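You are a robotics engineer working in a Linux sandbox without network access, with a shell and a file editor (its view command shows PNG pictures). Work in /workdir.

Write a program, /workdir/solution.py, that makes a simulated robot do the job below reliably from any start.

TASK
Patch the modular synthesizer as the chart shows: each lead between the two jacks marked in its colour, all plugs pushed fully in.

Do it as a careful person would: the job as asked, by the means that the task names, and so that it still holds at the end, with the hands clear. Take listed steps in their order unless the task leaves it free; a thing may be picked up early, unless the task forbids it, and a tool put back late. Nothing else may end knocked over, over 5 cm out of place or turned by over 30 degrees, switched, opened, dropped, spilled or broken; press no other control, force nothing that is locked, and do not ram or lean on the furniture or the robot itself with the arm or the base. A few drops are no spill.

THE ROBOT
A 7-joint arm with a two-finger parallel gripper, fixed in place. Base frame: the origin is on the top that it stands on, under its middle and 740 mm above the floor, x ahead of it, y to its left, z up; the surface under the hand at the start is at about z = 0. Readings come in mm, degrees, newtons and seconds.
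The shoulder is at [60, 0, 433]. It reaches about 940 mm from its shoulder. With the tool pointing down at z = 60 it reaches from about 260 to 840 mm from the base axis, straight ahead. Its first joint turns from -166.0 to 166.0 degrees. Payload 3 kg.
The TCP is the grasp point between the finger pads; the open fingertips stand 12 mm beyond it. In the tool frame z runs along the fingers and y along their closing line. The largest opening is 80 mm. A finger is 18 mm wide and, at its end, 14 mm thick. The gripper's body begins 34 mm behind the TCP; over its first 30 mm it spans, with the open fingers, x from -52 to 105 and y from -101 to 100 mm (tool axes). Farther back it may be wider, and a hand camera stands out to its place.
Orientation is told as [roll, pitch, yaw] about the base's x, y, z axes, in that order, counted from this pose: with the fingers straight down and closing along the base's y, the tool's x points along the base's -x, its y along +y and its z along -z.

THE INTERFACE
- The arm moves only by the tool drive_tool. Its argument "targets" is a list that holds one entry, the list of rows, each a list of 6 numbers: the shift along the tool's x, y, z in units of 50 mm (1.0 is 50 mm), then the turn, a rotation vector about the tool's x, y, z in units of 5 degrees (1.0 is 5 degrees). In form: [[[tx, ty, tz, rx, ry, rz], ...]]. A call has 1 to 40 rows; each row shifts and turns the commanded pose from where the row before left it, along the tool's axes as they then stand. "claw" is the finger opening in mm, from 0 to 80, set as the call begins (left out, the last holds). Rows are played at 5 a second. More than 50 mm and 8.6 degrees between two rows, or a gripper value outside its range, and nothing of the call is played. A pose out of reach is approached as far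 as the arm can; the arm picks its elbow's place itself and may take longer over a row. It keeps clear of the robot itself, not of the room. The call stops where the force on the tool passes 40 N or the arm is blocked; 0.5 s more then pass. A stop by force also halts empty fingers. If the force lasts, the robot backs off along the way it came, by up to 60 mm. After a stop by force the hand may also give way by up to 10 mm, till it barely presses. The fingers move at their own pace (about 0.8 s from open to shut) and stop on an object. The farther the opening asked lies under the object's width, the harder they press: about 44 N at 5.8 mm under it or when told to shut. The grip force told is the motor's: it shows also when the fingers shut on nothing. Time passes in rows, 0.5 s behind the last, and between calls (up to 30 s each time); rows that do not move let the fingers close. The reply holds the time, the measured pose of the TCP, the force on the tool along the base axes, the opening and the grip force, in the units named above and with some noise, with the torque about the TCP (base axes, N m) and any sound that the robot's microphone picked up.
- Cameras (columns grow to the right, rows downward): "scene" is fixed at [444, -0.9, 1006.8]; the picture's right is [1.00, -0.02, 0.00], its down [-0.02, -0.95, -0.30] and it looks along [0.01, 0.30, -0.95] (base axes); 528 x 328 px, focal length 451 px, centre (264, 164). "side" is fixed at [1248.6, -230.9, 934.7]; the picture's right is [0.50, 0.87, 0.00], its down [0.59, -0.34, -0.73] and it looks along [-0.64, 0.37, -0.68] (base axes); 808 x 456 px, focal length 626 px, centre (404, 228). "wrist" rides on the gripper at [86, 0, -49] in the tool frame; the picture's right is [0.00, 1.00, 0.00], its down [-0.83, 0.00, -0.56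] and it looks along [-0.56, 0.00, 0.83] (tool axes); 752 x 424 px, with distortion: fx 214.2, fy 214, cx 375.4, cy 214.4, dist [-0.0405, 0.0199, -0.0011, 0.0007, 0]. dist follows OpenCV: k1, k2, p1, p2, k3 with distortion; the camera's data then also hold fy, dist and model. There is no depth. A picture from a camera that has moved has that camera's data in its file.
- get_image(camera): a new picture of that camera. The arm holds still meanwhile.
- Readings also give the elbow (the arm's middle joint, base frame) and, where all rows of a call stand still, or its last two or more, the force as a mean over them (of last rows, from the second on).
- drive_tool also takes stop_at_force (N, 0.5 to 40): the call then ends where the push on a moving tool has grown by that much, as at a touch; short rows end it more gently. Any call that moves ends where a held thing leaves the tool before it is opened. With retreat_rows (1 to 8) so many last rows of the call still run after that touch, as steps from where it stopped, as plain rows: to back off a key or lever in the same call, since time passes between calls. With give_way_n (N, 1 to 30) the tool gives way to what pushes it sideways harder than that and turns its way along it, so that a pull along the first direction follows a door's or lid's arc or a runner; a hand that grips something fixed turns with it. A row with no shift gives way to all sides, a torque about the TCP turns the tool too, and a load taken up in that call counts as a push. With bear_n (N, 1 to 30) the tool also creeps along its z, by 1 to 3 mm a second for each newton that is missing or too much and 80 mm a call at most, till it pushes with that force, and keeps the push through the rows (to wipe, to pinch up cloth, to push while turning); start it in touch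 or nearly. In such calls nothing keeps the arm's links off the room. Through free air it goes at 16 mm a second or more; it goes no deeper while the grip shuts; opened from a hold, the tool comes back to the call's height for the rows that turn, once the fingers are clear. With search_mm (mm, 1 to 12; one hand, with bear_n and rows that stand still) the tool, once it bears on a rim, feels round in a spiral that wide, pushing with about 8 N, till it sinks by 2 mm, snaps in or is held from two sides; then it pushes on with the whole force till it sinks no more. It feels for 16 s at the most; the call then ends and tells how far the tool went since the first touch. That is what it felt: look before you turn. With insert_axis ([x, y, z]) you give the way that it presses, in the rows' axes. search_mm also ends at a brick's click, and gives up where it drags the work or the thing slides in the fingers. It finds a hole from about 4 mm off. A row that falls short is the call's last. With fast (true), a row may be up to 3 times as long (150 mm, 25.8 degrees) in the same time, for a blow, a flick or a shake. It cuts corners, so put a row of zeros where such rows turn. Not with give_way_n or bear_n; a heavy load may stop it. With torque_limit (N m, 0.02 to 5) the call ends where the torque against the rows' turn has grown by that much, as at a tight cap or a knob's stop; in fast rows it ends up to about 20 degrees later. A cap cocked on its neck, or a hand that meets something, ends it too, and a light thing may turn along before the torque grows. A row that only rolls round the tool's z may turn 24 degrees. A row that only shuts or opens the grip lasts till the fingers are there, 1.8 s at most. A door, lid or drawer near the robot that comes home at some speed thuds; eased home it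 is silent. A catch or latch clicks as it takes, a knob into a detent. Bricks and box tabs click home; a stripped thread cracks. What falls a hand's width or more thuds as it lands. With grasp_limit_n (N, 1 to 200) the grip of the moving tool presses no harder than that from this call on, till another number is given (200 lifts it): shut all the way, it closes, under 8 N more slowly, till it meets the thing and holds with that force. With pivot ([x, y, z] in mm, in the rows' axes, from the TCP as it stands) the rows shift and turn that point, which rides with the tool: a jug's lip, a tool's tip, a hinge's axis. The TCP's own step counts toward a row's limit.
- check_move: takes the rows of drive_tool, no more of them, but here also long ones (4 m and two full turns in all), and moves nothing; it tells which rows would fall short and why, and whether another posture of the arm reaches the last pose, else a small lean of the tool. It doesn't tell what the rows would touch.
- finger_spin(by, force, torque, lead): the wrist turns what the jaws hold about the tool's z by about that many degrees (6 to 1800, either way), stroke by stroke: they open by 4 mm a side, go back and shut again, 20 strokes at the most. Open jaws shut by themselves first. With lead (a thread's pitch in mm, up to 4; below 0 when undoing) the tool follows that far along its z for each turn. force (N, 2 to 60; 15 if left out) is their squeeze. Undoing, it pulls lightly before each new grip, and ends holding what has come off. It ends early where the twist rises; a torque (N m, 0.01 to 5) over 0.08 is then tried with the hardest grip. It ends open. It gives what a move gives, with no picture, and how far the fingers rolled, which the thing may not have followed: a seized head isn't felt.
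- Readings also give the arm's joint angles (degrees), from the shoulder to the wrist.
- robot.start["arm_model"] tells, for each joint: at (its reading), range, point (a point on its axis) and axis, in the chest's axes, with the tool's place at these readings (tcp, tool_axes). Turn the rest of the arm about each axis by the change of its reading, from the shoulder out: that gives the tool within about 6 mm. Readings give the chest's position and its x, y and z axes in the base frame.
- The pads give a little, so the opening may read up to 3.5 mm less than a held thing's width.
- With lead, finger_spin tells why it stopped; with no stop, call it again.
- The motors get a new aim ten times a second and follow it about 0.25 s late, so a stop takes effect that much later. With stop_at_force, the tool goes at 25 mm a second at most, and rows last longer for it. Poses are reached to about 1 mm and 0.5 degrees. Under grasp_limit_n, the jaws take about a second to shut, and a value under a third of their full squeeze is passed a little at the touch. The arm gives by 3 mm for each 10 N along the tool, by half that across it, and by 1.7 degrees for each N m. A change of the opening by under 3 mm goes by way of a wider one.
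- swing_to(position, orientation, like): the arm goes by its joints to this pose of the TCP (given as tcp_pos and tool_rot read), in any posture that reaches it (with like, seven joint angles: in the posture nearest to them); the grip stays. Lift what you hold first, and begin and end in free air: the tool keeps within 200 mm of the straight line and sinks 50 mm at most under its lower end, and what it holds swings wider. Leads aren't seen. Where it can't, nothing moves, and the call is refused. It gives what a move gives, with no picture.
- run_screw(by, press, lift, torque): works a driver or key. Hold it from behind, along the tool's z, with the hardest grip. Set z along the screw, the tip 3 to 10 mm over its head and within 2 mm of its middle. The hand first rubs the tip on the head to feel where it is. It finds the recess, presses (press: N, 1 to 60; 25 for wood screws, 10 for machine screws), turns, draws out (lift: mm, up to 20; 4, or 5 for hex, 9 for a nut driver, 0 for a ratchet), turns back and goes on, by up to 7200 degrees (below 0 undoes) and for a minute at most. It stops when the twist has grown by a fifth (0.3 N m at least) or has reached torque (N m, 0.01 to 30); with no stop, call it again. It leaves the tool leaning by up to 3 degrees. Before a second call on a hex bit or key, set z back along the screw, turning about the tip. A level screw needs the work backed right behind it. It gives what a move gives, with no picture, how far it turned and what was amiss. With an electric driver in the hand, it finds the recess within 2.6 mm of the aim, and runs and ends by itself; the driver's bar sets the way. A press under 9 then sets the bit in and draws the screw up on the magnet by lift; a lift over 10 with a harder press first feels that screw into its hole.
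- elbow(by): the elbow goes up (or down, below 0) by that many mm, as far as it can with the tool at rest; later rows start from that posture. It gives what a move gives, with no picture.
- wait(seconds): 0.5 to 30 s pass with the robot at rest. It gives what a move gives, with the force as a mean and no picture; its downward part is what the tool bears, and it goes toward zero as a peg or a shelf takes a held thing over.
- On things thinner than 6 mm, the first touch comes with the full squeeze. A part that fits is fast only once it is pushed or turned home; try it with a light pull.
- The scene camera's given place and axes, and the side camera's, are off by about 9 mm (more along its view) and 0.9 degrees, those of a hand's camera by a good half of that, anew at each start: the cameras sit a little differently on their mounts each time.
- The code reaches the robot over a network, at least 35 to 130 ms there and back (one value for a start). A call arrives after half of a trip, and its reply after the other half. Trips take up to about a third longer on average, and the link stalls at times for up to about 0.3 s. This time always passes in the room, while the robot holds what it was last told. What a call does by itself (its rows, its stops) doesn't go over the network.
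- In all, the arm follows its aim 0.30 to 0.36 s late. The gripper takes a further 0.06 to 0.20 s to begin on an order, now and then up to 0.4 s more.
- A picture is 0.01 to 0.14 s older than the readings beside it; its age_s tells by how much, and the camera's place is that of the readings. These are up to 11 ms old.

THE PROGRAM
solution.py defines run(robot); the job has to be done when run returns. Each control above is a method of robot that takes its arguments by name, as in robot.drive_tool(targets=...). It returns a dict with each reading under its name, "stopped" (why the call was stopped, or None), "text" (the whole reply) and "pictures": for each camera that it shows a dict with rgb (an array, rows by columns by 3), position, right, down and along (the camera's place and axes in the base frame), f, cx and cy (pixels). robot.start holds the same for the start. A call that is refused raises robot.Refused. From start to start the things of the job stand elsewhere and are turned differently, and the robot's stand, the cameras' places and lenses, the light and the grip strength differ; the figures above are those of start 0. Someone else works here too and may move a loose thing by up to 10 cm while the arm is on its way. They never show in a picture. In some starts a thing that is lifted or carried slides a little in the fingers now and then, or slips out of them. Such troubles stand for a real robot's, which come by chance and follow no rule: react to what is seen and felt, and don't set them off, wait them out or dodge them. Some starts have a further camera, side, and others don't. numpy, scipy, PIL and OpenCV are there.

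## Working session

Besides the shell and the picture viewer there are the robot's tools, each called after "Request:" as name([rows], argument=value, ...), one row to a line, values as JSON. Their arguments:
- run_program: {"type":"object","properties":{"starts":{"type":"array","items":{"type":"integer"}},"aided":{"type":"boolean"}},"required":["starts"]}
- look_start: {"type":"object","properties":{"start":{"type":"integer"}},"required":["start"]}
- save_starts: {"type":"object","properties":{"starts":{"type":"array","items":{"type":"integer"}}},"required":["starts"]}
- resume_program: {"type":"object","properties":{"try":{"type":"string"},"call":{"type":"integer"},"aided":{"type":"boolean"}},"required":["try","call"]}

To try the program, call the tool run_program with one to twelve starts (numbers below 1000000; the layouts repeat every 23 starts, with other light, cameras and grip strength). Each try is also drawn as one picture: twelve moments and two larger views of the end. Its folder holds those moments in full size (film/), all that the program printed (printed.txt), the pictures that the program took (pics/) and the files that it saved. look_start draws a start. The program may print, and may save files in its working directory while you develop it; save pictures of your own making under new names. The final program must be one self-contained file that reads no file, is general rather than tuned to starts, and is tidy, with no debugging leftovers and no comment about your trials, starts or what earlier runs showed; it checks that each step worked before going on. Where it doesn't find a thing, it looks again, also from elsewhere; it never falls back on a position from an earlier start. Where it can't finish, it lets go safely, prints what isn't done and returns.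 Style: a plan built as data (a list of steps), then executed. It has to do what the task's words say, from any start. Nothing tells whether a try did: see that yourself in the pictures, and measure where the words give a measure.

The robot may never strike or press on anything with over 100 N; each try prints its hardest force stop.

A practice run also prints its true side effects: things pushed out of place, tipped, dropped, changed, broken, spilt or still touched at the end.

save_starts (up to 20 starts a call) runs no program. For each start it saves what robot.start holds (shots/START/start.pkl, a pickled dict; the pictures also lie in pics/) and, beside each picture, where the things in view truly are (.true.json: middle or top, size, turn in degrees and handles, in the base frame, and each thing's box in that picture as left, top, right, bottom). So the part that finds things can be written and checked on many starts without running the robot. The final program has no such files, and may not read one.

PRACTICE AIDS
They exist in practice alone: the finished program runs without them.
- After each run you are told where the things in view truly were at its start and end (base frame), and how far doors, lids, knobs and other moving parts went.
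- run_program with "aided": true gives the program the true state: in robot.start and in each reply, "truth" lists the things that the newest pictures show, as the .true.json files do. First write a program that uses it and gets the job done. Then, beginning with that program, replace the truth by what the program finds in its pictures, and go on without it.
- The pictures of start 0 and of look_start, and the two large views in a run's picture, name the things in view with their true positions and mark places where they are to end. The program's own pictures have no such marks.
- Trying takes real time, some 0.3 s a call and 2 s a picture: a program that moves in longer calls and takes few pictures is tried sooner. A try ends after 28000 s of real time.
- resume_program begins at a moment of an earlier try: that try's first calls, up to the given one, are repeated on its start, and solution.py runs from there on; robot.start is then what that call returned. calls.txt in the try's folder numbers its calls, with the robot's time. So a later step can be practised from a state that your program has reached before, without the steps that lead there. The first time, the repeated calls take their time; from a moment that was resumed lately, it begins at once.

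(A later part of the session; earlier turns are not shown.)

View /workdir/v/a.png

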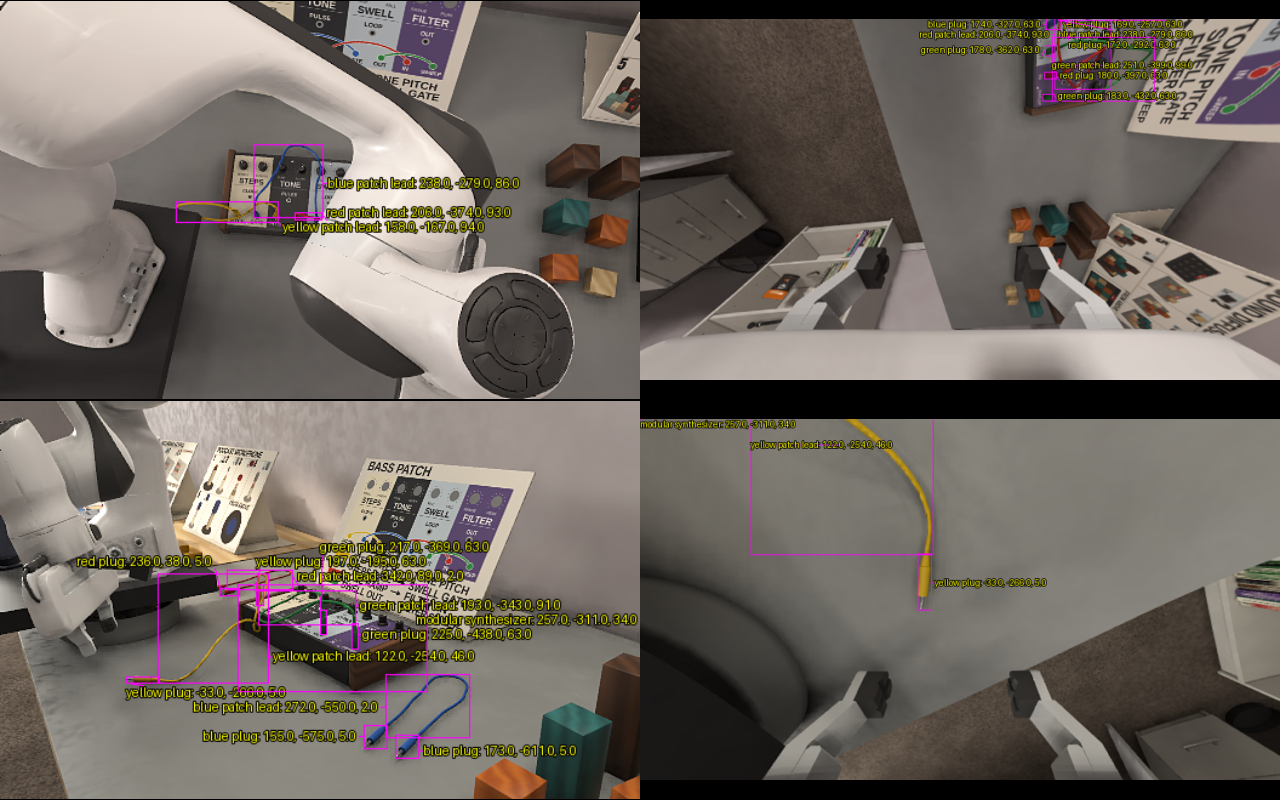

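```bash
cd /workdir; wc -l src/*; cat src/a_head.py src/b_arm.py src/h_hand.py
```

```text
    74 src/a_head.py
   207 src/b_arm.py
   114 src/c_cam.py
   133 src/d_panel.py
    43 src/dbg.py
    92 src/e_plug.py
   140 src/f_map.py
   172 src/g_room.py
   192 src/h_hand.py
   193 src/i_eyes.py
   155 src/j_leads.py
   197 src/k_jack.py
   283 src/l_job.py
  1995 total
"""Patches the modular synthesizer as its chart shows, with the wrist camera and by touch.

Lengths are in mm, angles in degrees, forces in newtons; places are in the base frame.
"""
from dataclasses import dataclass, replace
from functools import cached_property, partial
from itertools import combinations, permutations, product
from typing import Callable

import cv2
import numpy as np
from scipy import ndimage
from scipy.optimize import least_squares, minimize
from scipy.sparse.csgraph import dijkstra
from scipy.spatial import cKDTree
from scipy.spatial.transform import Rotation

UP = np.array([0.0, 0.0, 1.0])


class Trouble(Exception):
    """A step did not work out."""


class Lost(Trouble):
    """The synthesizer cannot be found, so the hand cannot safely work near it."""


def first(results):
    """The first result that is not None."""
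    return next(filter(None, results), None)


def toward(heading):
    """Level unit vector with this heading."""
    angle = np.radians(heading)
    return np.moveaxis(np.array([np.cos(angle), np.sin(angle), 0 * angle]), 0, -1)


def heading_of(vector):
    return float(np.degrees(np.arctan2(vector[1], vector[0])))


def wrapped(angle):
    return (angle + 180) % 360 - 180


def length(vector):
    return np.linalg.norm(vector, axis=-1)


def level(point, z=0.0):
    return np.array([point[0], point[1], z], float)


@dataclass(frozen=True)
class Frame:
    """Place of a thing on the table: x runs to its right and y to its back."""
    x: float
    y: float
    yaw: float
    z: float = 0.0

    @cached_property
    def axes(self):
        return np.array([toward(self.yaw), toward(self.yaw + 90), UP])

    def to_base(self, points):
        return np.asarray(points, float) @ self.axes + [self.x, self.y, self.z]

    def from_base(self, points):
        return (np.asarray(points, float) - [self.x, self.y, self.z]) @ self.axes.T


# ---------------------------------------------------------------- the arm

SHOULDER = np.array([60.0, 0.0, 433.0])
UPPER_ARM, FOREARM, FOREARM_CROOK = 326.6, 392.8, 12.1
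WRIST_BACK, WRIST_ASIDE, WRIST_BULGE, WRIST_RADIUS = 207.0, 88.0, 82.0, 72.0
WRIST_NEAR, WRIST_FAR = 240.0, 690.0        # easy distances of the wrist from the shoulder
LEAST_BEND = -27.0                          # of the wrist, a little short of the joint's stop
CAMERA_IN_TOOL = np.array([86.0, 0.0, -49.0])


def azimuth(point):
    return heading_of(point - SHOULDER)


def posture(at, along):
    """For a tool at this place that points this way: the wrist's distance from the shoulder, and its bend."""
    flange = at - WRIST_BACK * along - SHOULDER
    ahead, aside = (flange * along).sum(-1), length(np.cross(flange, along)) - WRIST_ASIDE
    stretch = np.hypot(ahead, aside)
    cos = (stretch ** 2 + FOREARM ** 2 - UPPER_ARM ** 2) / (2 * stretch * FOREARM)
    return stretch, np.degrees(np.arctan2(aside, ahead) - np.arccos(np.clip(cos, -1, 1))) - FOREARM_CROOK


def wrist_balls(at, along):
    """For a tool at this place that points this way: the middles of the wrist and of the bulge on its left."""
    flange = at - WRIST_BACK * along
    left = np.cross(along, SHOULDER - flange)
    left /= length(left)[..., None]
    middle = flange + WRIST_ASIDE * np.cross(left, along)
    return np.array([middle, middle + WRIST_BULGE * left])


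@dataclass(frozen=True, eq=False)
class Pose:
    """Tool pose: the camera's side faces `heading`, and `tilt` lifts that side."""
    at: np.ndarray
    heading: float
    tilt: float

    @cached_property
    def axes(self):
        ahead = toward(self.heading)
        cos, sin = np.cos(np.radians(self.tilt)), np.sin(np.radians(self.tilt))
        return np.column_stack([cos * ahead + sin * UP, toward(self.heading - 90), sin * ahead - cos * UP])

    @property
    def wrist(self):
        return wrist_balls(self.at, self.axes[:, 2])

    @cached_property
    def stretch(self):
        return posture(self.at, self.axes[:, 2])[0]

    @property
    def bend(self):
        return posture(self.at, self.axes[:, 2])[1]

    def shifted(self, by):
        return replace(self, at=self.at + by)

    def drawn_back(self, distance):
        return self.shifted(-distance * self.axes[:, 2])

    def to_base(self, point):
        return self.at + self.axes @ point

    def eased(self, near=WRIST_NEAR, far=WRIST_FAR):
        """This pose, moved toward or away from the robot until it is in easy reach."""
        pose, outward = self, toward(azimuth(self.at))
        for _ in range(40):
            missing = np.clip(pose.stretch, near, far) - pose.stretch
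            if abs(missing) < 0.5:
                break
            pose = pose.shifted(missing * outward)
        return pose

    def reaching_out(self):
        """This pose, moved away from the robot until the upper arm leans forward."""
        pose, outward = self, toward(azimuth(self.at))
        while length(pose.wrist[0] - SHOULDER - 120 * outward - 304 * UP) < FOREARM or pose.stretch < 270:
            pose = pose.shifted(5 * outward)
        return pose.eased()


def aimed(point, heading, tilt, by=(0.0, 0.0, 0.0)):
    """Pose that puts the tool's point `by` on `point`, the heading counted in the last joint's range."""
    at = point - Pose(point, heading, tilt).axes @ by
    least = azimuth(at) + 45
    return Pose(at, (heading - least) % 360 + least, tilt)


def between(start, end, part):
    return Pose(start.at + part * (end.at - start.at), start.heading + part * (end.heading - start.heading),
                start.tilt + part * (end.tilt - start.tilt))


def line(start, end, step=40.0):
    """Poses on the straight way from start to end."""
    turn = np.hypot(end.heading - start.heading, end.tilt - start.tilt)
    count = int(max(length(end.at - start.at) / step, turn / 7)) + 1
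    return [between(start, end, part) for part in np.arange(1, count + 1) / count]


def curve(start, end, step=40.0):
    """Poses from start to end that go round the robot and stay in reach."""
    near = min(WRIST_NEAR, start.stretch, end.stretch)
    far = max(WRIST_FAR, start.stretch, end.stretch)
    here, there = (np.array([azimuth(p.at), length(level(p.at - SHOULDER)), p.at[2]]) for p in (start, end))
    poses = line(start, end, step)
    bent = []
    for index, pose in enumerate(poses, 1):
        angle, radius, z = here + (there - here) * index / len(poses)
        bent.append(replace(pose, at=level(SHOULDER, z) + radius * toward(angle)).eased(near, far))
    return bent


class Arm:
    """Drives the tool through poses and keeps the latest readings."""

    def __init__(self, robot):
        self.robot = robot
        self.snaps = 0              # plugs heard to snap in, less those heard to pop out
        self.read(robot.start)

    def read(self, reply):
        at = np.array(reply["tcp_pos"], float)
        self.axes = Rotation.from_euler("xyz", reply["tool_rot"], degrees=True).as_matrix() * [-1, 1, -1]
        self.joints = reply["joint angles"]
        rough = azimuth(at) + 180 - self.joints[6]
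        heading = rough + wrapped(heading_of(self.axes[:, 1]) + 90 - rough)
        self.pose = Pose(at, heading, heading_of([-self.axes[2, 2], self.axes[2, 0]]))
        self.opening = reply["grip_width"]
        self.clock = reply["clock"]  #D
        self.force = np.array(reply.get("mean force", reply["wrist_force"]), float)
        self.stopped = reply.get("stopped")
        heard = str(reply.get("heard", ""))
        self.snaps += heard.count("snap") - heard.count("pop")

    def order(self, control, **arguments):
        try:
            self.read(control(**arguments))
        except self.robot.Refused as refusal:
            raise Trouble(f"the robot refused a move ({refusal})") from None

    def rows(self, poses, shift=48.0, turn=8.3):
        rows, at, axes = [], self.pose.at, self.axes
        for pose in poses:
            spin = Rotation.from_matrix(axes.T @ pose.axes).as_rotvec(degrees=True)
            count = int(max(length(pose.at - at) / shift, length(spin) / turn)) + 1
            for _ in range(count):
                rows.append(np.r_[(pose.at - at) @ axes / 50, spin / 5] / count)
                axes = axes @ Rotation.from_rotvec(spin / count, degrees=True).as_matrix()
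            at = pose.at
        return np.array(rows).tolist()

    def reaches(self, poses):
        """Whether the arm can follow these poses from where it stands."""
        poses = poses[::-(len(poses) // 40 + 1)][::-1]
        try:
            return not self.robot.check_move(targets=[self.rows(poses, 1000, 170)]).get("would fall short")
        except self.robot.Refused:
            return False

    def follow(self, poses, rest=0, **options):
        """Goes through the poses; False if something stopped the tool on the way."""
        rows = self.rows(poses) + [[0.0] * 6] * rest
        for done in range(0, len(rows), 40):
            self.order(self.robot.drive_tool, targets=[rows[done:done + 40]], **options)
            if self.stopped:
                if 'stop_at_force' not in options: note('   stopped:', self.stopped, self.force)  #D
                return False
        if length(self.pose.at - poses[-1].at) > 12:
            raise Trouble("the arm fell short of a pose")
        return True

    def go(self, pose, step=40.0, **options):
        return self.follow(line(self.pose, pose, step), **options)

    def grip(self, opening):
        self.order(self.robot.drive_tool, targets=[[[0.0] * 6] * 5], claw=opening)

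    def is_twisted(self):
        return abs(self.joints[2]) > 70 or abs(self.joints[4]) > 80

    def swing(self, goal):
        """Goes to a pose by the joints, in short stages, so that the elbow ends on top and the forearm untwisted.

        Returns whether it got there.
        """
        angle, start, joints = azimuth(goal.at), self.pose, np.array(self.joints)
        change = np.array([angle, 5, 0, 140, 0, goal.bend, angle + 180 - goal.heading]) - joints
        for part in np.linspace(0, 1, int(abs(change).max() / 45) + 2)[1:]:
            pose = between(start, goal, part).eased(min(start.stretch, WRIST_NEAR))
            turn = Rotation.from_matrix(pose.axes * [-1, 1, -1]).as_euler("xyz", degrees=True)
            try:
                self.read(self.robot.swing_to(position=pose.at.tolist(), orientation=turn.tolist(),
                                              like=(joints + part * change).tolist()))
            except self.robot.Refused as refusal:  #D
                note('  SWING refused', pose.at, str(refusal)[:100]); return False  #D
            except self.robot.Refused:
                return False
            note('   ->', self.joints, self.stopped, self.clock)  #D
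            if self.stopped:
                raise Trouble(f"the hand was stopped on its way ({self.stopped})")
        return True


# ---------------------------------------------------------------- getting about and taking hold

LEAN = 44.0             # a plug picked up with the tool leaning so stands upright when the tool leans the other way
HOLD_BEHIND = 20.5      # how far behind its shoulder a plug is held for plugging in
PULL_PLACES = (37, 22, 15, 7)   # and for a hard pull: best by its sleeve, so that its body stops it from slipping


@dataclass(frozen=True, eq=False)
class Grasp:
    """A way to take hold of a lead, by a plug or, if that is None, by the cord."""
    colour: int
    pose: Pose
    opening: float
    heading: float          # of the lead at that place, toward its loose end
    plug: Plug = None

    @property
    def flip(self):
        """The hand's heading less the lead's, once the fingers have shut."""
        return 180 if abs(wrapped(self.pose.heading - self.heading)) > 90 else 0

    @cached_property
    def approach(self):
        return [self.pose.shifted(rise * UP).eased(near, 705) for rise, near in ((80, 228), (50, 224), (20, 0))]


def opening_for(radius, skew):
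    """How far the fingers open to come down over a lead that runs askew between them."""
    return (2 * radius + 19 * abs(np.sin(np.radians(skew))) + 4) / np.cos(np.radians(skew)) + 5.5


def fingertips_at(point, floor, heading, tilt):
    """Pose over the point in which the fingertips touch the floor."""
    height = 12 * np.cos(np.radians(tilt)) + 9 * abs(np.sin(np.radians(tilt))) + 0.3
    return aimed(level(point, floor + height), heading, tilt)


def places_on(plugs, backs=(15, 7, 22)):
    return [(plug.behind(back), plug.heading, plug) for plug in plugs for back in backs]


def lying_apart(plugs):
    """The plugs that have no other plug's metal tip beside them."""
    return [plug for plug in plugs
            if all(length(other.behind(-10) - plug.behind(17)) > 23 for other in plugs if other is not plug)]


class Hand(Arm):
    """The arm, keeping clear of what is on the bench."""

    def __init__(self, robot, bench):
        super().__init__(robot)
        self.bench = bench
        self.holding = None         # the grasp in use
        self.tied_to = None         # where the other end of the held lead is plugged in
        self.failed = []            # poses in which taking hold has failed

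    def way_to(self, goal, opening, height=0.0, step=40.0):
        """Poses that lead up, over and down to the goal, clear of everything; None if there are none."""
        start = self.pose
        margin = min(20, *(self.bench.clearance(pose, opening) for pose in (start, goal))) - 3
        for z in [height] + [z for z in (130, 190, 260, 330, 400) if z > height]:
            over = [pose if pose.at[2] >= z else replace(pose, at=level(pose.at, z)).eased() for pose in (start, goal)]
            poses = curve(start, over[0], step) + curve(*over, step) + curve(over[1], goal, step)
            if self.bench.is_clear(poses, opening, margin) and self.stays_slack(poses):
                return poses
        return None

    def stays_slack(self, poses):
        if self.tied_to is None:
            return True
        spans = length(np.array([pose.at for pose in [self.pose] + poses]) - self.tied_to)
        return spans.max() < max(spans[0] + 10, CORD_LENGTH - 25)

    def can_reach(self, opening, goal, *further, height=0.0):
        poses = self.way_to(goal, opening, height)
        return poses is not None and self.reaches(poses + list(further))

    def travel(self, goal, opening=None, height=0.0):
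        """Goes to the goal, by way of this height at least; with an opening given, the hand is empty."""
        options = {} if opening is None else dict(claw=opening)
        for may_untwist in (True, False):
            poses = self.way_to(goal, max(opening or 0, self.opening), height, 25 if opening is None else 40)
            if poses and self.reaches(poses):
                break
            note('   no way', poses is None, self.pose.at, round(self.pose.heading), round(self.pose.tilt), goal.at, round(goal.heading), round(goal.tilt), self.joints)  #D
            if not (poses and may_untwist and self.untwist()):
                raise Trouble("there is no clear way to a pose")
        if not self.follow(poses, rest=1, **options):
            raise Trouble(f"the hand was stopped on its way ({self.stopped})")

    def untwist(self):
        """If the arm is twisted, swings it straight in free air. Returns whether it has moved."""
        bench, pose, joints = self.bench, self.pose, self.joints
        if not self.is_twisted() or pose.at[2] < 50:
            return False
        goal = Pose(level(pose.at, max(pose.at[2], 130)), pose.heading, 0).reaching_out()
        for _ in range(40):
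            if bench.overreach(goal):
                goal = goal.shifted(15 * toward(heading_of(bench.open_place - goal.at))).reaching_out()
        goal = bench.raised_clear(goal, self.opening, 27)
        note('  untwist', pose.at, self.joints, self.clock)  #D
        if not (bench.is_clear(line(pose, goal, 20), self.opening, 8) and self.stays_slack([goal])):
            return False
        if not self.swing(goal) and self.reaches(line(self.pose, goal)) and self.go(goal, 25):
            self.swing(goal)
        return self.joints != joints

    def go_home(self):
        """Takes the empty hand high up before the synthesizer."""
        angle = azimuth(self.bench.open_place)
        self.travel(aimed(level(SHOULDER, 400) + 480 * toward(angle), angle + 180, 0), 80, 250)

    def is_open(self, grasp, litter=6, further=()):
        """Whether the hand can come down to this grasp, and go on through further poses."""
        if grasp.pose.bend < LEAST_BEND or not 225 < grasp.pose.stretch < 705:
            return False
        if any(length(pose.at - grasp.pose.at) < 12 and abs(pose.axes - grasp.pose.axes).max() < 0.4 for pose in self.failed):
            return False
        poses = [*grasp.approach, grasp.pose, *further]
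        return (self.bench.is_clear(poses[3:] + poses[:3], grasp.opening, 4) and self.bench.litter(grasp) <= litter
                and self.can_reach(grasp.opening, *poses, height=self.height_for(grasp.pose)))

    def height_for(self, goal):
        return 150 if length(level(goal.at - self.pose.at)) > 100 else 0

    def leaning_grasp(self, colour, plug):
        """The grasp from which this plug can be plugged in, if there is one."""
        point = plug.behind(HOLD_BEHIND)
        if abs(plug.pitch) < 10 and point[2] - self.bench.floor(point) < 11:
            floor = max(point[2] - BODY_RADIUS, self.bench.floor(point))
            for skew, lean in product((0, 9, -9, 18, -18, 27, -27), (LEAN, LEAN - 4)):
                pose = fingertips_at(point, floor, plug.heading + skew, min(lean + plug.pitch, LEAN + 1))
                grasp = Grasp(colour, pose, opening_for(BODY_RADIUS, skew), plug.heading, plug)
                if self.is_open(grasp):
                    if skew: note('  leaning skew', skew, lean)  #D
                    return grasp
        return None

    def any_grasp(self, colour, places, skews=(0, 20, 35, 48), litter=6):
        """The squarest grasp at any of these places, each a point, a heading and a plug or None."""
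        for skew, (point, heading, plug), tilt in product(skews, places, (0, 18, 35, -12, 46, -22)):
            for turn in dict.fromkeys((skew, -skew, 180 + skew, 180 - skew)):
                pose = fingertips_at(point, self.bench.floor(point), heading + turn, tilt)
                grasp = Grasp(colour, pose, opening_for(BODY_RADIUS if plug else CORD_RADIUS, skew), heading, plug)
                if self.is_open(grasp, litter):
                    note('  grasp', COLOURS[colour], 'plug' if plug else 'cord', self.bench.synth.from_base(point).round(), 'turn', turn, 'tilt', tilt, 'litter', litter)  #D
                    return grasp
        return None

    def come_down(self, grasp):
        """Brings the hand down to a grasp, till the fingertips touch."""
        pose, (high, _, low) = grasp.pose, grasp.approach
        self.travel(high, grasp.opening, self.height_for(pose))
        if not self.follow(line(high, low, 5) + line(low, pose.shifted(6 * UP), 5), stop_at_force=5):
            raise Trouble("the hand met something above the lead")
        raised = pose.at[2] - fingertips_at(pose.at, self.bench.floor(pose.at), 0, pose.tilt).at[2]
        self.go(pose.shifted((-2.5 if raised > 3 else -5) * UP), 0.7, stop_at_force=2.5)

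    def take(self, grasp):
        """Takes hold, and comes back up the same way. Returns the pose in which the fingers shut."""
        self.failed.append(grasp.pose)
        self.come_down(grasp)
        self.shut_on(grasp)
        self.failed.clear()
        shut_at, (high, _, low) = self.pose, grasp.approach
        self.follow(line(shut_at, low, 10) + line(low, high, 12))
        return shut_at

    def shut_on(self, grasp):
        self.grip(0)
        if self.stopped:
            self.grip(0)
        note('  taken at', self.pose.at - grasp.pose.at, 'z %.1f' % self.pose.at[2], 'width', self.opening)  #D
        if not 0.4 < self.opening < 11:
            raise Trouble("the fingers missed the lead")
        self.holding = grasp
        if self.bench.anchor(grasp.colour) is not None:
            self.tied_to = self.bench.jack(self.bench.anchor(grasp.colour)) + 35 * UP

    def release(self, opening):
        self.grip(opening)
        self.holding = self.tied_to = None

    def set_down(self):
        """Lowers what is held till it or the fingers touch something, and lets go."""
        pose = self.pose
        self.go(replace(pose, at=fingertips_at(pose.at, self.bench.floor(pose.at) + 1, 0, pose.tilt).at), 3, stop_at_force=2.5)
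        self.release(22)
        self.go(self.pose.shifted(45 * UP), 20)
```

```bash
cd /workdir; cat src/l_job.py src/k_jack.py
```

```text
# ---------------------------------------------------------------- the job

class Patcher:
    """The steps that handle the leads. Each looks, acts and looks again until it has worked."""

    def __init__(self, robot):
        self.bench = Bench()
        self.hand = Hand(robot, self.bench)
        self.eyes = Eyes(self.hand)
        self.left_at = {}           # colour: where a loose plug of that lead was left
        self.jams = []              # spots at which a cord has jammed under the case
        self.made_way = []          # each lead that has been moved for another's sake, and that other
        self.unplugged = []         # jacks whose plug has been taken out again

    def find_plugs(self, colour):
        if FORCES: note('  forces', *FORCES); FORCES.clear()  #D
        points = self.bench.table.lead(colour)
        plugs = self.eyes.find_plugs(colour, self.left_at.get(colour, np.median(points, 0) if len(points) else None))
        note(COLOURS[colour], 'open', self.bench.open_jacks(colour), [(self.bench.synth.from_base(p.shoulder).astype(int).tolist(), round(wrapped(p.heading - self.bench.front)), round(p.pitch)) for p in plugs], clock(self), draw(self, plugs))  #D
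        self.hand.untwist()
        return plugs

    def put_down(self):
        """Puts the held lead where a plug of it is easy to pick up."""
        colour = self.hand.holding.colour
        self.left_at[colour] = (lay_out if self.bench.anchor(colour) is None else stretch_out)(self.hand)

    def let_go(self):
        """Frees the hand after a trouble, putting down what it still holds."""
        hand = self.hand
        if hand.holding and hand.opening > 0.4:
            try:
                hand.go(hand.pose.shifted(25 * UP), 3, stop_at_force=20)
                self.put_down()
            except Trouble as trouble:  #D
                note('  TROUBLE in let_go', trouble); hand.set_down()  #D
            except Trouble:
                hand.set_down()
        else:
            hand.release(max(hand.opening + 4, 16) if hand.opening < 70 else 80)
            hand.go(hand.pose.drawn_back(30), 10, stop_at_force=10)

    def persist(self, colour, attempt, times):
        """Repeats an attempt on a lead until it returns True."""
        reason = "it keeps lying badly"
        for _ in range(times):
            try:
                if attempt(self.find_plugs(colour)):
                    return
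            except Trouble as trouble:
                troubled(self, trouble)  #D
                reason = str(trouble)
                self.let_go()
                self.eyes.check_synth()
        raise Trouble(reason)

    def is_caught(self, colour):
        return self.bench.catch(colour, self.hand.pose.at) is not None

    def risk_of_pull(self, colour, plug):
        """The risk in pulling a lead from under the case by this plug; it grows with each jam at that spot."""
        catch = self.bench.catch(colour, plug.behind(15))
        if catch is None:
            return 0
        return (catch.past_corner > 0) + 2 * catch.may_jam + 4 * sum(length(catch.spot - spot) < 20 for spot in self.jams)

    def clean_grasp(self, colour, plugs):
        """A grasp on a loose plug, or else on the cord as near to one as may be, that takes nothing else along."""
        def from_end(place):
            return min((length(place[0] - plug.shoulder) for plug in plugs), default=0)

        bench = self.bench
        cord = [(point, heading, None) for point, heading in sorted(bench.table.cord(colour), key=from_end)
                if bench.off_case(point) > 10]
        if bench.anchor(colour) is not None:
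            cord = [(point, heading + 180 * ((plug.shoulder - point) @ toward(heading) < 0), None)
                    for point, heading, _ in cord for plug in plugs if length(point - plug.shoulder) < 110]
        ends = sorted(lying_apart(plugs), key=partial(self.risk_of_pull, colour))
        ends = places_on(ends, PULL_PLACES if self.is_caught(colour) else (15, 7, 22))
        return (self.hand.any_grasp(colour, ends, (0, 20)) or self.hand.any_grasp(colour, cord, (0, 20))
                or self.hand.any_grasp(colour, ends + cord, (35, 48)))

    def lay_anew(self, grasp):
        """Takes a lead, draws it from under the case if need be, and puts it down in the open."""
        catch = self.bench.catch(grasp.colour, grasp.pose.at)
        self.hand.take(grasp)
        if catch and not draw_out(self.hand, catch, 60 if self.jams else 40):
            self.jams.append(catch.spot)
            raise Trouble("the cord jams under the case")
        self.put_down()
        if catch:
            self.eyes.check_synth()

    def grasp_on_neighbour(self, colour):
        """A grasp on another loose lead that lies on or right beside this one on the table."""
        bench, points = self.bench, self.bench.table.lead(colour)
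        lead = cKDTree(points[bench.off_case(points) > 0])
        neighbours = [other for other in bench.patch if other != colour and bench.open_jacks(other)
                      and self.made_way.count((other, colour)) < 2
                      and lead.query(bench.table.lead(other))[0].min(initial=np.inf) < 20]
        grasp = first(self.clean_grasp(other, self.eyes.loose_plugs(other)) for other in neighbours)
        if grasp:
            self.made_way.append((grasp.colour, colour))
        return grasp

    def rearrange(self, colour, plugs):
        """Does the simplest thing that gets a lead to lie better."""
        hand, anchor = self.hand, self.bench.anchor(colour)
        socket = None if anchor is None else Socket(self.eyes, colour, anchor)
        if grasp := self.clean_grasp(colour, plugs) or self.grasp_on_neighbour(colour):
            self.lay_anew(grasp)
        elif socket and socket.sides() and self.unplugged.count(anchor) < 2:
            note('  UNPLUG', anchor)  #D
            self.unplugged.append(anchor)
            socket.unplug()
            self.left_at[colour] = trail_toward(hand, anchor)
            socket.plug_in()
        elif grasp := first(hand.any_grasp(colour, places_on(plugs), litter=litter) for litter in (50, 110, np.inf)):
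            self.lay_anew(grasp)
        elif stroke := find_stroke(hand, colour):
            rake(hand, *stroke)
        else:
            hand.failed.clear()
            raise Trouble("the lead cannot be taken anywhere")

    def free(self, colour):
        """Gets a lead out from under the case."""
        def attempt(plugs):
            if not self.is_caught(colour):
                return True
            self.rearrange(colour, plugs)
            return False

        self.persist(colour, attempt, 9)

    def pick_up(self, colour, grasp):
        """Takes a plug with the tool leaning. Returns it in tool axes."""
        hand = self.hand
        grasp = hand.leaning_grasp(colour, self.eyes.close_look(colour, grasp))
        if grasp is None:
            raise Trouble("the plug cannot be picked up as it lies")
        held = grasp.plug.in_tool(hand.take(grasp))
        return Plug(held.shoulder * (1, 0, 1), held.way * (1, 0, 1) / length(held.way[::2]))

    def can_stay(self, colour, plug, jack):
        """Whether a plug may be left lying while its lead's other plug goes to this jack."""
        bench = self.bench
        return (length(level(plug.shoulder - bench.jack(jack))) < 300
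                and bench.awkwardness(level(plug.shoulder)[None], level(plug.way)[None], colour)[0] < 60
                and not any(bench.table.overlap(other, colour) > 1 for other in bench.patch if other != colour))

    def plug(self, colour, jack):
        """Plugs a loose end of a lead into a jack."""
        def attempt(plugs):
            nonlocal missed
            staying = [plug for plug in plugs if len(plugs) == 2 and self.can_stay(colour, plug, jack)][:1]
            grasps = (self.hand.leaning_grasp(colour, plug)
                      for plug in sorted(lying_apart(plugs), key=lambda plug: plug in staying))
            grasp = None if missed or self.is_caught(colour) else first(grasps)
            missed = grasp is not None
            if grasp is None:
                self.rearrange(colour, plugs)
                return False
            held = self.pick_up(colour, grasp)
            missed = False
            if staying and grasp.plug not in staying:
                self.left_at[colour] = staying[0].shoulder
            elif self.bench.anchor(colour) is None:
                self.left_at[colour] = trail_toward(self.hand, jack)
            Socket(self.eyes, colour, jack, held).plug_in()
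            return True

        missed = False              # whether the last try at picking a plug up has failed
        self.persist(colour, attempt, 9)

    def count_unseated(self):
        """How many of the plugs are not fully in, going by their sounds."""
        return max(len(self.bench.plugged) - self.hand.snaps, 0)

    def inspect(self):
        """Looks at every plug from the front, notes those that are gone, and plans to press those not fully in."""
        bench, eyes = self.bench, self.eyes
        pictures = eyes.look_at(bench.synth, [((x, -205, 175), -90 + x / 6, -22) for x in (120, 40, -40, -90)])
        views = [(picture, places) for picture in pictures if (places := eyes.jacks_in(picture)) is not None]
        if len(views) < 2:
            raise Trouble("the panel does not show")
        colours = {jack: colour for colour, jacks in bench.patch.items() for jack in jacks}
        gaps = {jack: [eyes.gap_at(picture, colours[jack], places[jack]) for picture, places in views] for jack in colours}
        note('INSPECT', {j: np.round(g, 1).tolist() for j, g in sorted(gaps.items())}, 'snaps', self.hand.snaps)  #D
        gaps = {jack: np.nanmedian(seen) for jack, seen in gaps.items() if np.isfinite(seen).any()}
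        bench.plugged = set(gaps) if self.count_unseated() else bench.plugged | set(gaps)
        bench.update()
        doubtful = sorted(gaps, key=lambda jack: (jack in bench.snapped, -gaps[jack]))[:self.count_unseated()]
        return [Step(f"press the plug in jack {jack + 1} home", Socket(eyes, colours[jack], jack).press_again, (gap,))
                for jack, gap in gaps.items() if gap > SEATED_GAP or jack in doubtful]

    def upper_first(self):
        """The colours: a lead before those that lie under it, and else those before the synthesizer first."""
        def cost(colours):
            return sum(under[sooner, later] + 0.5 * (remote[sooner] > remote[later])
                       for sooner, later in combinations(colours, 2))

        table, before = self.bench.table, self.bench.synth.to_base((-40, -230, 0))
        under = {(lower, upper): table.overlap(upper, lower) for lower, upper in permutations(self.bench.patch, 2)}
        remote = {colour: length(table.lead(colour) - before).min(initial=1000) for colour in self.bench.patch}
        return min(permutations(self.bench.patch), key=cost)

    def plan_freeing(self):
        return [Step(f"free the {COLOURS[colour]} lead from under the case", self.free, (colour,))
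                for colour in self.upper_first() if self.is_caught(colour)]

    def plan_plugging(self):
        """Lead by lead; but a jack that the hand reaches across its right neighbour comes before that one."""
        def is_reached_from_right(jack):
            return any(wrapped(heading - bench.front) > 10 for heading in Socket(self.eyes, wanted[jack], jack).sides()[:1])

        def first_for(jack):
            return first_for(jack - 1) if jack - 1 in early and jack - 1 not in order else jack

        bench, order = self.bench, []
        wanted = {jack: colour for colour in self.upper_first() for jack in bench.open_jacks(colour)}
        early = set(filter(is_reached_from_right, wanted))
        while left := [jack for jack in wanted if jack not in order]:
            second_ends = [jack for done in order[::-1] for jack in left if wanted[jack] == wanted[done]]
            order.append(first_for(([jack for jack in second_ends if first_for(jack) == jack] + second_ends + left)[0]))
        note('order', order)  #D
        return [Step(f"plug the {COLOURS[wanted[jack]]} lead into jack {jack + 1}", self.plug, (wanted[jack], jack))
                for jack in order]

    def left_undone(self):
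        bench = self.bench
        if not bench.patch:
            return ["no lead is plugged in"]
        return ([f"the {COLOURS[colour]} lead is not in jack {jack + 1}"
                 for colour in bench.patch for jack in bench.open_jacks(colour)]
                + ["a plug has not snapped home"] * self.count_unseated())

    def plan_round(self):
        """One go at all that is left undone."""
        return [Step("find the leads", self.eyes.survey),
                Step("see which leads are caught under the case", self.plan_freeing),
                Step("choose the order of the jacks", self.plan_plugging),
                Step("check the plugs", self.inspect)] if self.left_undone() else []


@dataclass(frozen=True)
class Step:
    """A part of the plan. Its action may return further steps, which are then taken next."""
    name: str
    action: Callable
    arguments: tuple = ()
    vital: bool = False


def execute(plan):
    """Takes the steps in turn; gives up if a vital one fails or the synthesizer is lost from sight."""
    while plan:
        step, *plan = plan
        try:
            note('==', step.name)  #D
            plan = (step.action(*step.arguments) or []) + plan
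        except Trouble as trouble:
            note('FAILED', step.name, trouble)  #D
            print(f"Could not {step.name}: {trouble}.")
            if step.vital or isinstance(trouble, Lost):
                return


def run(robot):
    patcher = Patcher(robot)
    STATE.append(patcher)  #D
    eyes = patcher.eyes
    plan = [Step("find the synthesizer", eyes.find_synth, vital=True),
            Step("find the chart", eyes.find_chart, vital=True),
            Step("measure the panel", eyes.calibrate, vital=True),
            Step("read the chart", eyes.read_chart, vital=True),
            Step("patch the leads", patcher.plan_round),
            Step("patch what is left", patcher.plan_round),
            Step("patch what is still left", patcher.plan_round),
            Step("take the hand clear", patcher.hand.go_home)]
    execute(plan)
    undone = patcher.left_undone()
    print(f"Not done: {'; '.join(undone)}." if undone else "All leads are patched.")
# ---------------------------------------------------------------- at a jack

HELD_WAY = np.array([np.cos(np.radians(LEAN)), 0.0, np.sin(np.radians(LEAN))])
WELL_HELD = Plug(HOLD_BEHIND * HELD_WAY + (-7.2, 0.0, 7.5), HELD_WAY)       # in tool axes, after a leaning grasp
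SEATED_GAP = 3.0        # the most by which a plug that is fully in seems to stand off the panel


class Socket:
    """The hand's work at one jack. `held` is the plug in tool axes."""

    def __init__(self, eyes, colour, jack, held=WELL_HELD):
        self.eyes, self.hand, self.bench = eyes, eyes.hand, eyes.bench
        self.colour, self.jack, self.held = colour, jack, held
        self.place, self.heading = self.bench.jack(jack), self.bench.front

    def pose(self, depth, ahead=0.0, aside=0.0, heading=None):
        """Pose that holds the plug upright with its tip so deep in the jack, or that far off it."""
        heading = self.heading if heading is None else heading
        tilt = -heading_of(self.held.way[::-2]) + 0.6 * np.degrees(ahead / (HOLD_BEHIND + TIP_LENGTH))
        tip = self.place - depth * UP + ahead * toward(heading) + aside * toward(heading + 90)
        return aimed(tip, heading, tilt, self.held.behind(-TIP_LENGTH))

    def depth(self):
        return self.place[2] - self.hand.pose.to_base(self.held.behind(-TIP_LENGTH))[2]

    def sides(self):
        """The headings from which the hand has room at the jack, the best first."""
        costs = {}
        for turn in range(-60, 73, 4):
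            pose = self.pose(TIP_LENGTH, heading=self.bench.front + turn)
            room = self.bench.clearance(pose, 14)
            if pose.bend > LEAST_BEND - 15 and 228 < pose.stretch < WRIST_FAR and room > -1.5:
                costs[pose.heading] = (abs(turn) + 2 * lack(pose.bend, LEAST_BEND + 3) + 1.5 * lack(pose.stretch, 250)
                                       + 5 * lack(room, 4))
        return sorted(costs, key=costs.get)

    def hover(self, opening):
        """Goes over the jack, turned as for plugging in."""
        hand, bench = self.hand, self.bench
        self.place = bench.jack(self.jack)
        sides = self.sides()
        for heading in sides[:1]:
            before = aimed(self.place + 40 * toward(heading) + 105 * UP, heading, -15)
            hand.travel(bench.raised_clear(before.eased(), 30, 15), opening, 150)
            hand.untwist()
        for self.heading in sides:
            over, seated = self.pose(-65), self.pose(TIP_LENGTH, ahead=-3)
            if hand.can_reach(opening or 10, over, seated.drawn_back(50), seated.shifted(-8 * UP)):
                note('  side %.0f' % wrapped(self.heading - self.bench.front), 'clear %.1f' % self.bench.clearance(seated, 14), 'bend %.0f' % seated.bend)  #D
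                hand.travel(over, opening)
                return
        raise Trouble("the hand cannot get at the jack")

    def sight(self, opening=None):
        """Hovers over the jack and measures it from there. Returns the picture."""
        for rise in (0, 40, 80):
            self.hover(opening)
            if rise:
                self.hand.go(self.hand.pose.shifted(rise * UP).eased(), 20, rest=1)
            picture = self.eyes.snap()
            jacks = self.eyes.jacks_in(picture)
            if jacks is not None and length(jacks[self.jack] - self.place) < 15:
                self.place = jacks[self.jack]
                return picture
        raise Trouble("the synthesizer is not where it was")

    def slide_in(self, depth):
        """Comes in along the fingers till the plug's tip is at this depth."""
        hand, pose = self.hand, self.pose(depth)
        if not (hand.go(pose.drawn_back(45), 15) and hand.go(pose, 5, stop_at_force=8)):
            raise Trouble("something is in the way before the jack")

    def peck(self, ahead, aside):
        """Sets the tip down this far off the jack. Returns how deep it got."""
        hand, above = self.hand, self.pose(-3, ahead, aside)
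        for _ in range(3):
            if not hand.go(above, 4, rest=1, stop_at_force=8):
                raise Trouble("something is in the way over the jack")
            if abs(hand.pose.at - above.at)[:2].max() < 0.6:
                break
        e = hand.pose.at - above.at  #D
        hand.go(hand.pose.shifted(-12 * UP), 0.6, stop_at_force=7)
        note('  peck %.1f %.1f' % (ahead, aside), e, 'depth %.1f' % self.depth(), hand.force)  #D
        return self.depth()

    def feel_for_hole(self):
        """Pecks at the jack and, if need be, round it, till the tip sinks in. A dip tells of the hole's rim."""
        spots = [(1.8 * row + 0.9 * (column % 2), 1.4 * column) for row in range(5, -6, -1) for column in (0, -1, 1)]
        depths, middle = {}, (0, 0)
        for _ in range(19):
            narrowness = 3 if middle == (0, 0) else 1.3
            spot = min(set(spots) - set(depths), key=lambda spot: length(np.subtract(spot, middle) * (1, narrowness)))
            depths[spot] = self.peck(*spot)
            if depths[spot] > 5.5:
                return
            if depths[spot] > np.median(list(depths.values())) + 1:
                middle = spot
            self.hand.go(self.hand.pose.shifted((depths[spot] + 3) * UP))
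        raise Trouble("the tip did not find the hole")

    def push_home(self):
        hand, snaps = self.hand, self.hand.snaps
        for _ in range(2):
            hand.go(hand.pose.shifted((self.depth() - TIP_LENGTH - 5.5) * UP), 1, stop_at_force=17)
            note('  push depth %.1f' % self.depth(), 'snap' * (hand.snaps - snaps), hand.force, hand.joints)  #D
            if self.depth() > TIP_LENGTH - 1.2:
                break
        if hand.snaps > snaps:
            self.bench.snapped.add(self.jack)

    def pull_out(self):
        """Draws the plug out till its tip is just over the panel, and looks how it is held."""
        self.hand.go(self.hand.pose.shifted((self.depth() + 8) * UP), 2, stop_at_force=25)
        self.held = self.eyes.plug_in_hand(self.eyes.snap(), self.colour, self.held)

    def grip_at(self, depth):
        """Shuts the fingers on the plug as it stands in the jack, about so deep."""
        self.held = WELL_HELD
        self.hand.go(self.pose(depth), 2, rest=1, stop_at_force=8)
        self.hand.shut_on(Grasp(self.colour, replace(self.hand.pose, tilt=LEAN), 16, self.heading, Plug(self.place, -UP)))

    def comb(self, *spots):
        """Draws the tip over the panel through these spots by the jack, to push a cord out of the way."""
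        hand = self.hand
        poses = [self.pose(-0.6).shifted(ahead * toward(self.heading) + aside * toward(self.heading + 90))
                 for ahead, aside in spots]
        way = [hand.pose, poses[0].shifted(9 * UP), *poses]
        hand.follow([pose for start, end in zip(way, way[1:]) for pose in line(start, end, 3)], stop_at_force=3.5)
        note('  comb', spots, length(hand.pose.at - poses[-1].at))  #D
        hand.go(hand.pose.shifted(16 * UP), 5)
        hand.go(self.pose(-16), 5, stop_at_force=4)

    def drape_back(self):
        """Lifts the cord off the panel and lets it down behind the jacks."""
        hand, bench = self.hand, self.bench
        for ahead, rise, tilt in ((0, 60, hand.pose.tilt), (0, 230, -15), (-70, 180, -15), (-60, 90, -15)):
            pose = aimed(self.place + ahead * toward(bench.front) + rise * UP, self.heading, tilt).eased()
            if bench.clearance(pose, 10) > 8 and hand.can_reach(10, pose):
                hand.travel(pose)
        note('  draped')  #D
        hand.travel(self.pose(-45))
        self.slide_in(-7)

    def leave(self):
        """Lets go of the plug and backs off."""
        self.hand.release(15)
        self.hand.go(self.hand.pose.drawn_back(50), 12)
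        self.bench.plugged.add(self.jack)
        self.bench.update()

    def plug_in(self):
        """Brings the held plug to the jack and pushes it in till it snaps. A cord under it keeps it from that."""
        hand = self.hand
        remedies = [partial(self.comb, (26, 0), (0, -9), (-20, 0)), self.drape_back,
                    partial(self.comb, (-16, 0), (0, 9), (45, 0)), self.drape_back, None]
        self.held = self.eyes.plug_in_hand(self.sight(), self.colour, self.held)
        self.slide_in(-7)
        for clear_jack in remedies:
            snaps = hand.snaps
            self.feel_for_hole()
            self.push_home()
            if hand.snaps > snaps or not clear_jack:
                break
            hand.release(14)
            self.grip_at(TIP_LENGTH - 2 * CORD_RADIUS)
            self.pull_out()
            clear_jack()
        self.leave()
        if TRUTH: self.eyes.gap_at(self.eyes.snap(), self.colour, self.place); compare(self, self.colour, Plug(self.place, -UP), 'in')  #D
        if hand.snaps <= snaps and np.isnan(self.eyes.gap_at(self.eyes.snap(), self.colour, self.place)):
            self.bench.plugged.remove(self.jack)
            raise Trouble("the plug did not stay in the jack")

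    def take_standing_plug(self, gap=0.0):
        self.bench.plugged.discard(self.jack)
        self.bench.update()
        self.held = WELL_HELD
        try:
            self.sight(16)
            self.slide_in(TIP_LENGTH - gap)
            self.grip_at(TIP_LENGTH - gap)
        except Trouble:
            self.leave()
            raise

    def press_again(self, gap):
        note('  PRESS AGAIN', self.jack, gap)  #D
        self.take_standing_plug(gap)
        self.push_home()
        self.leave()

    def unplug(self):
        self.take_standing_plug()
        self.bench.snapped.discard(self.jack)
        self.pull_out()
```

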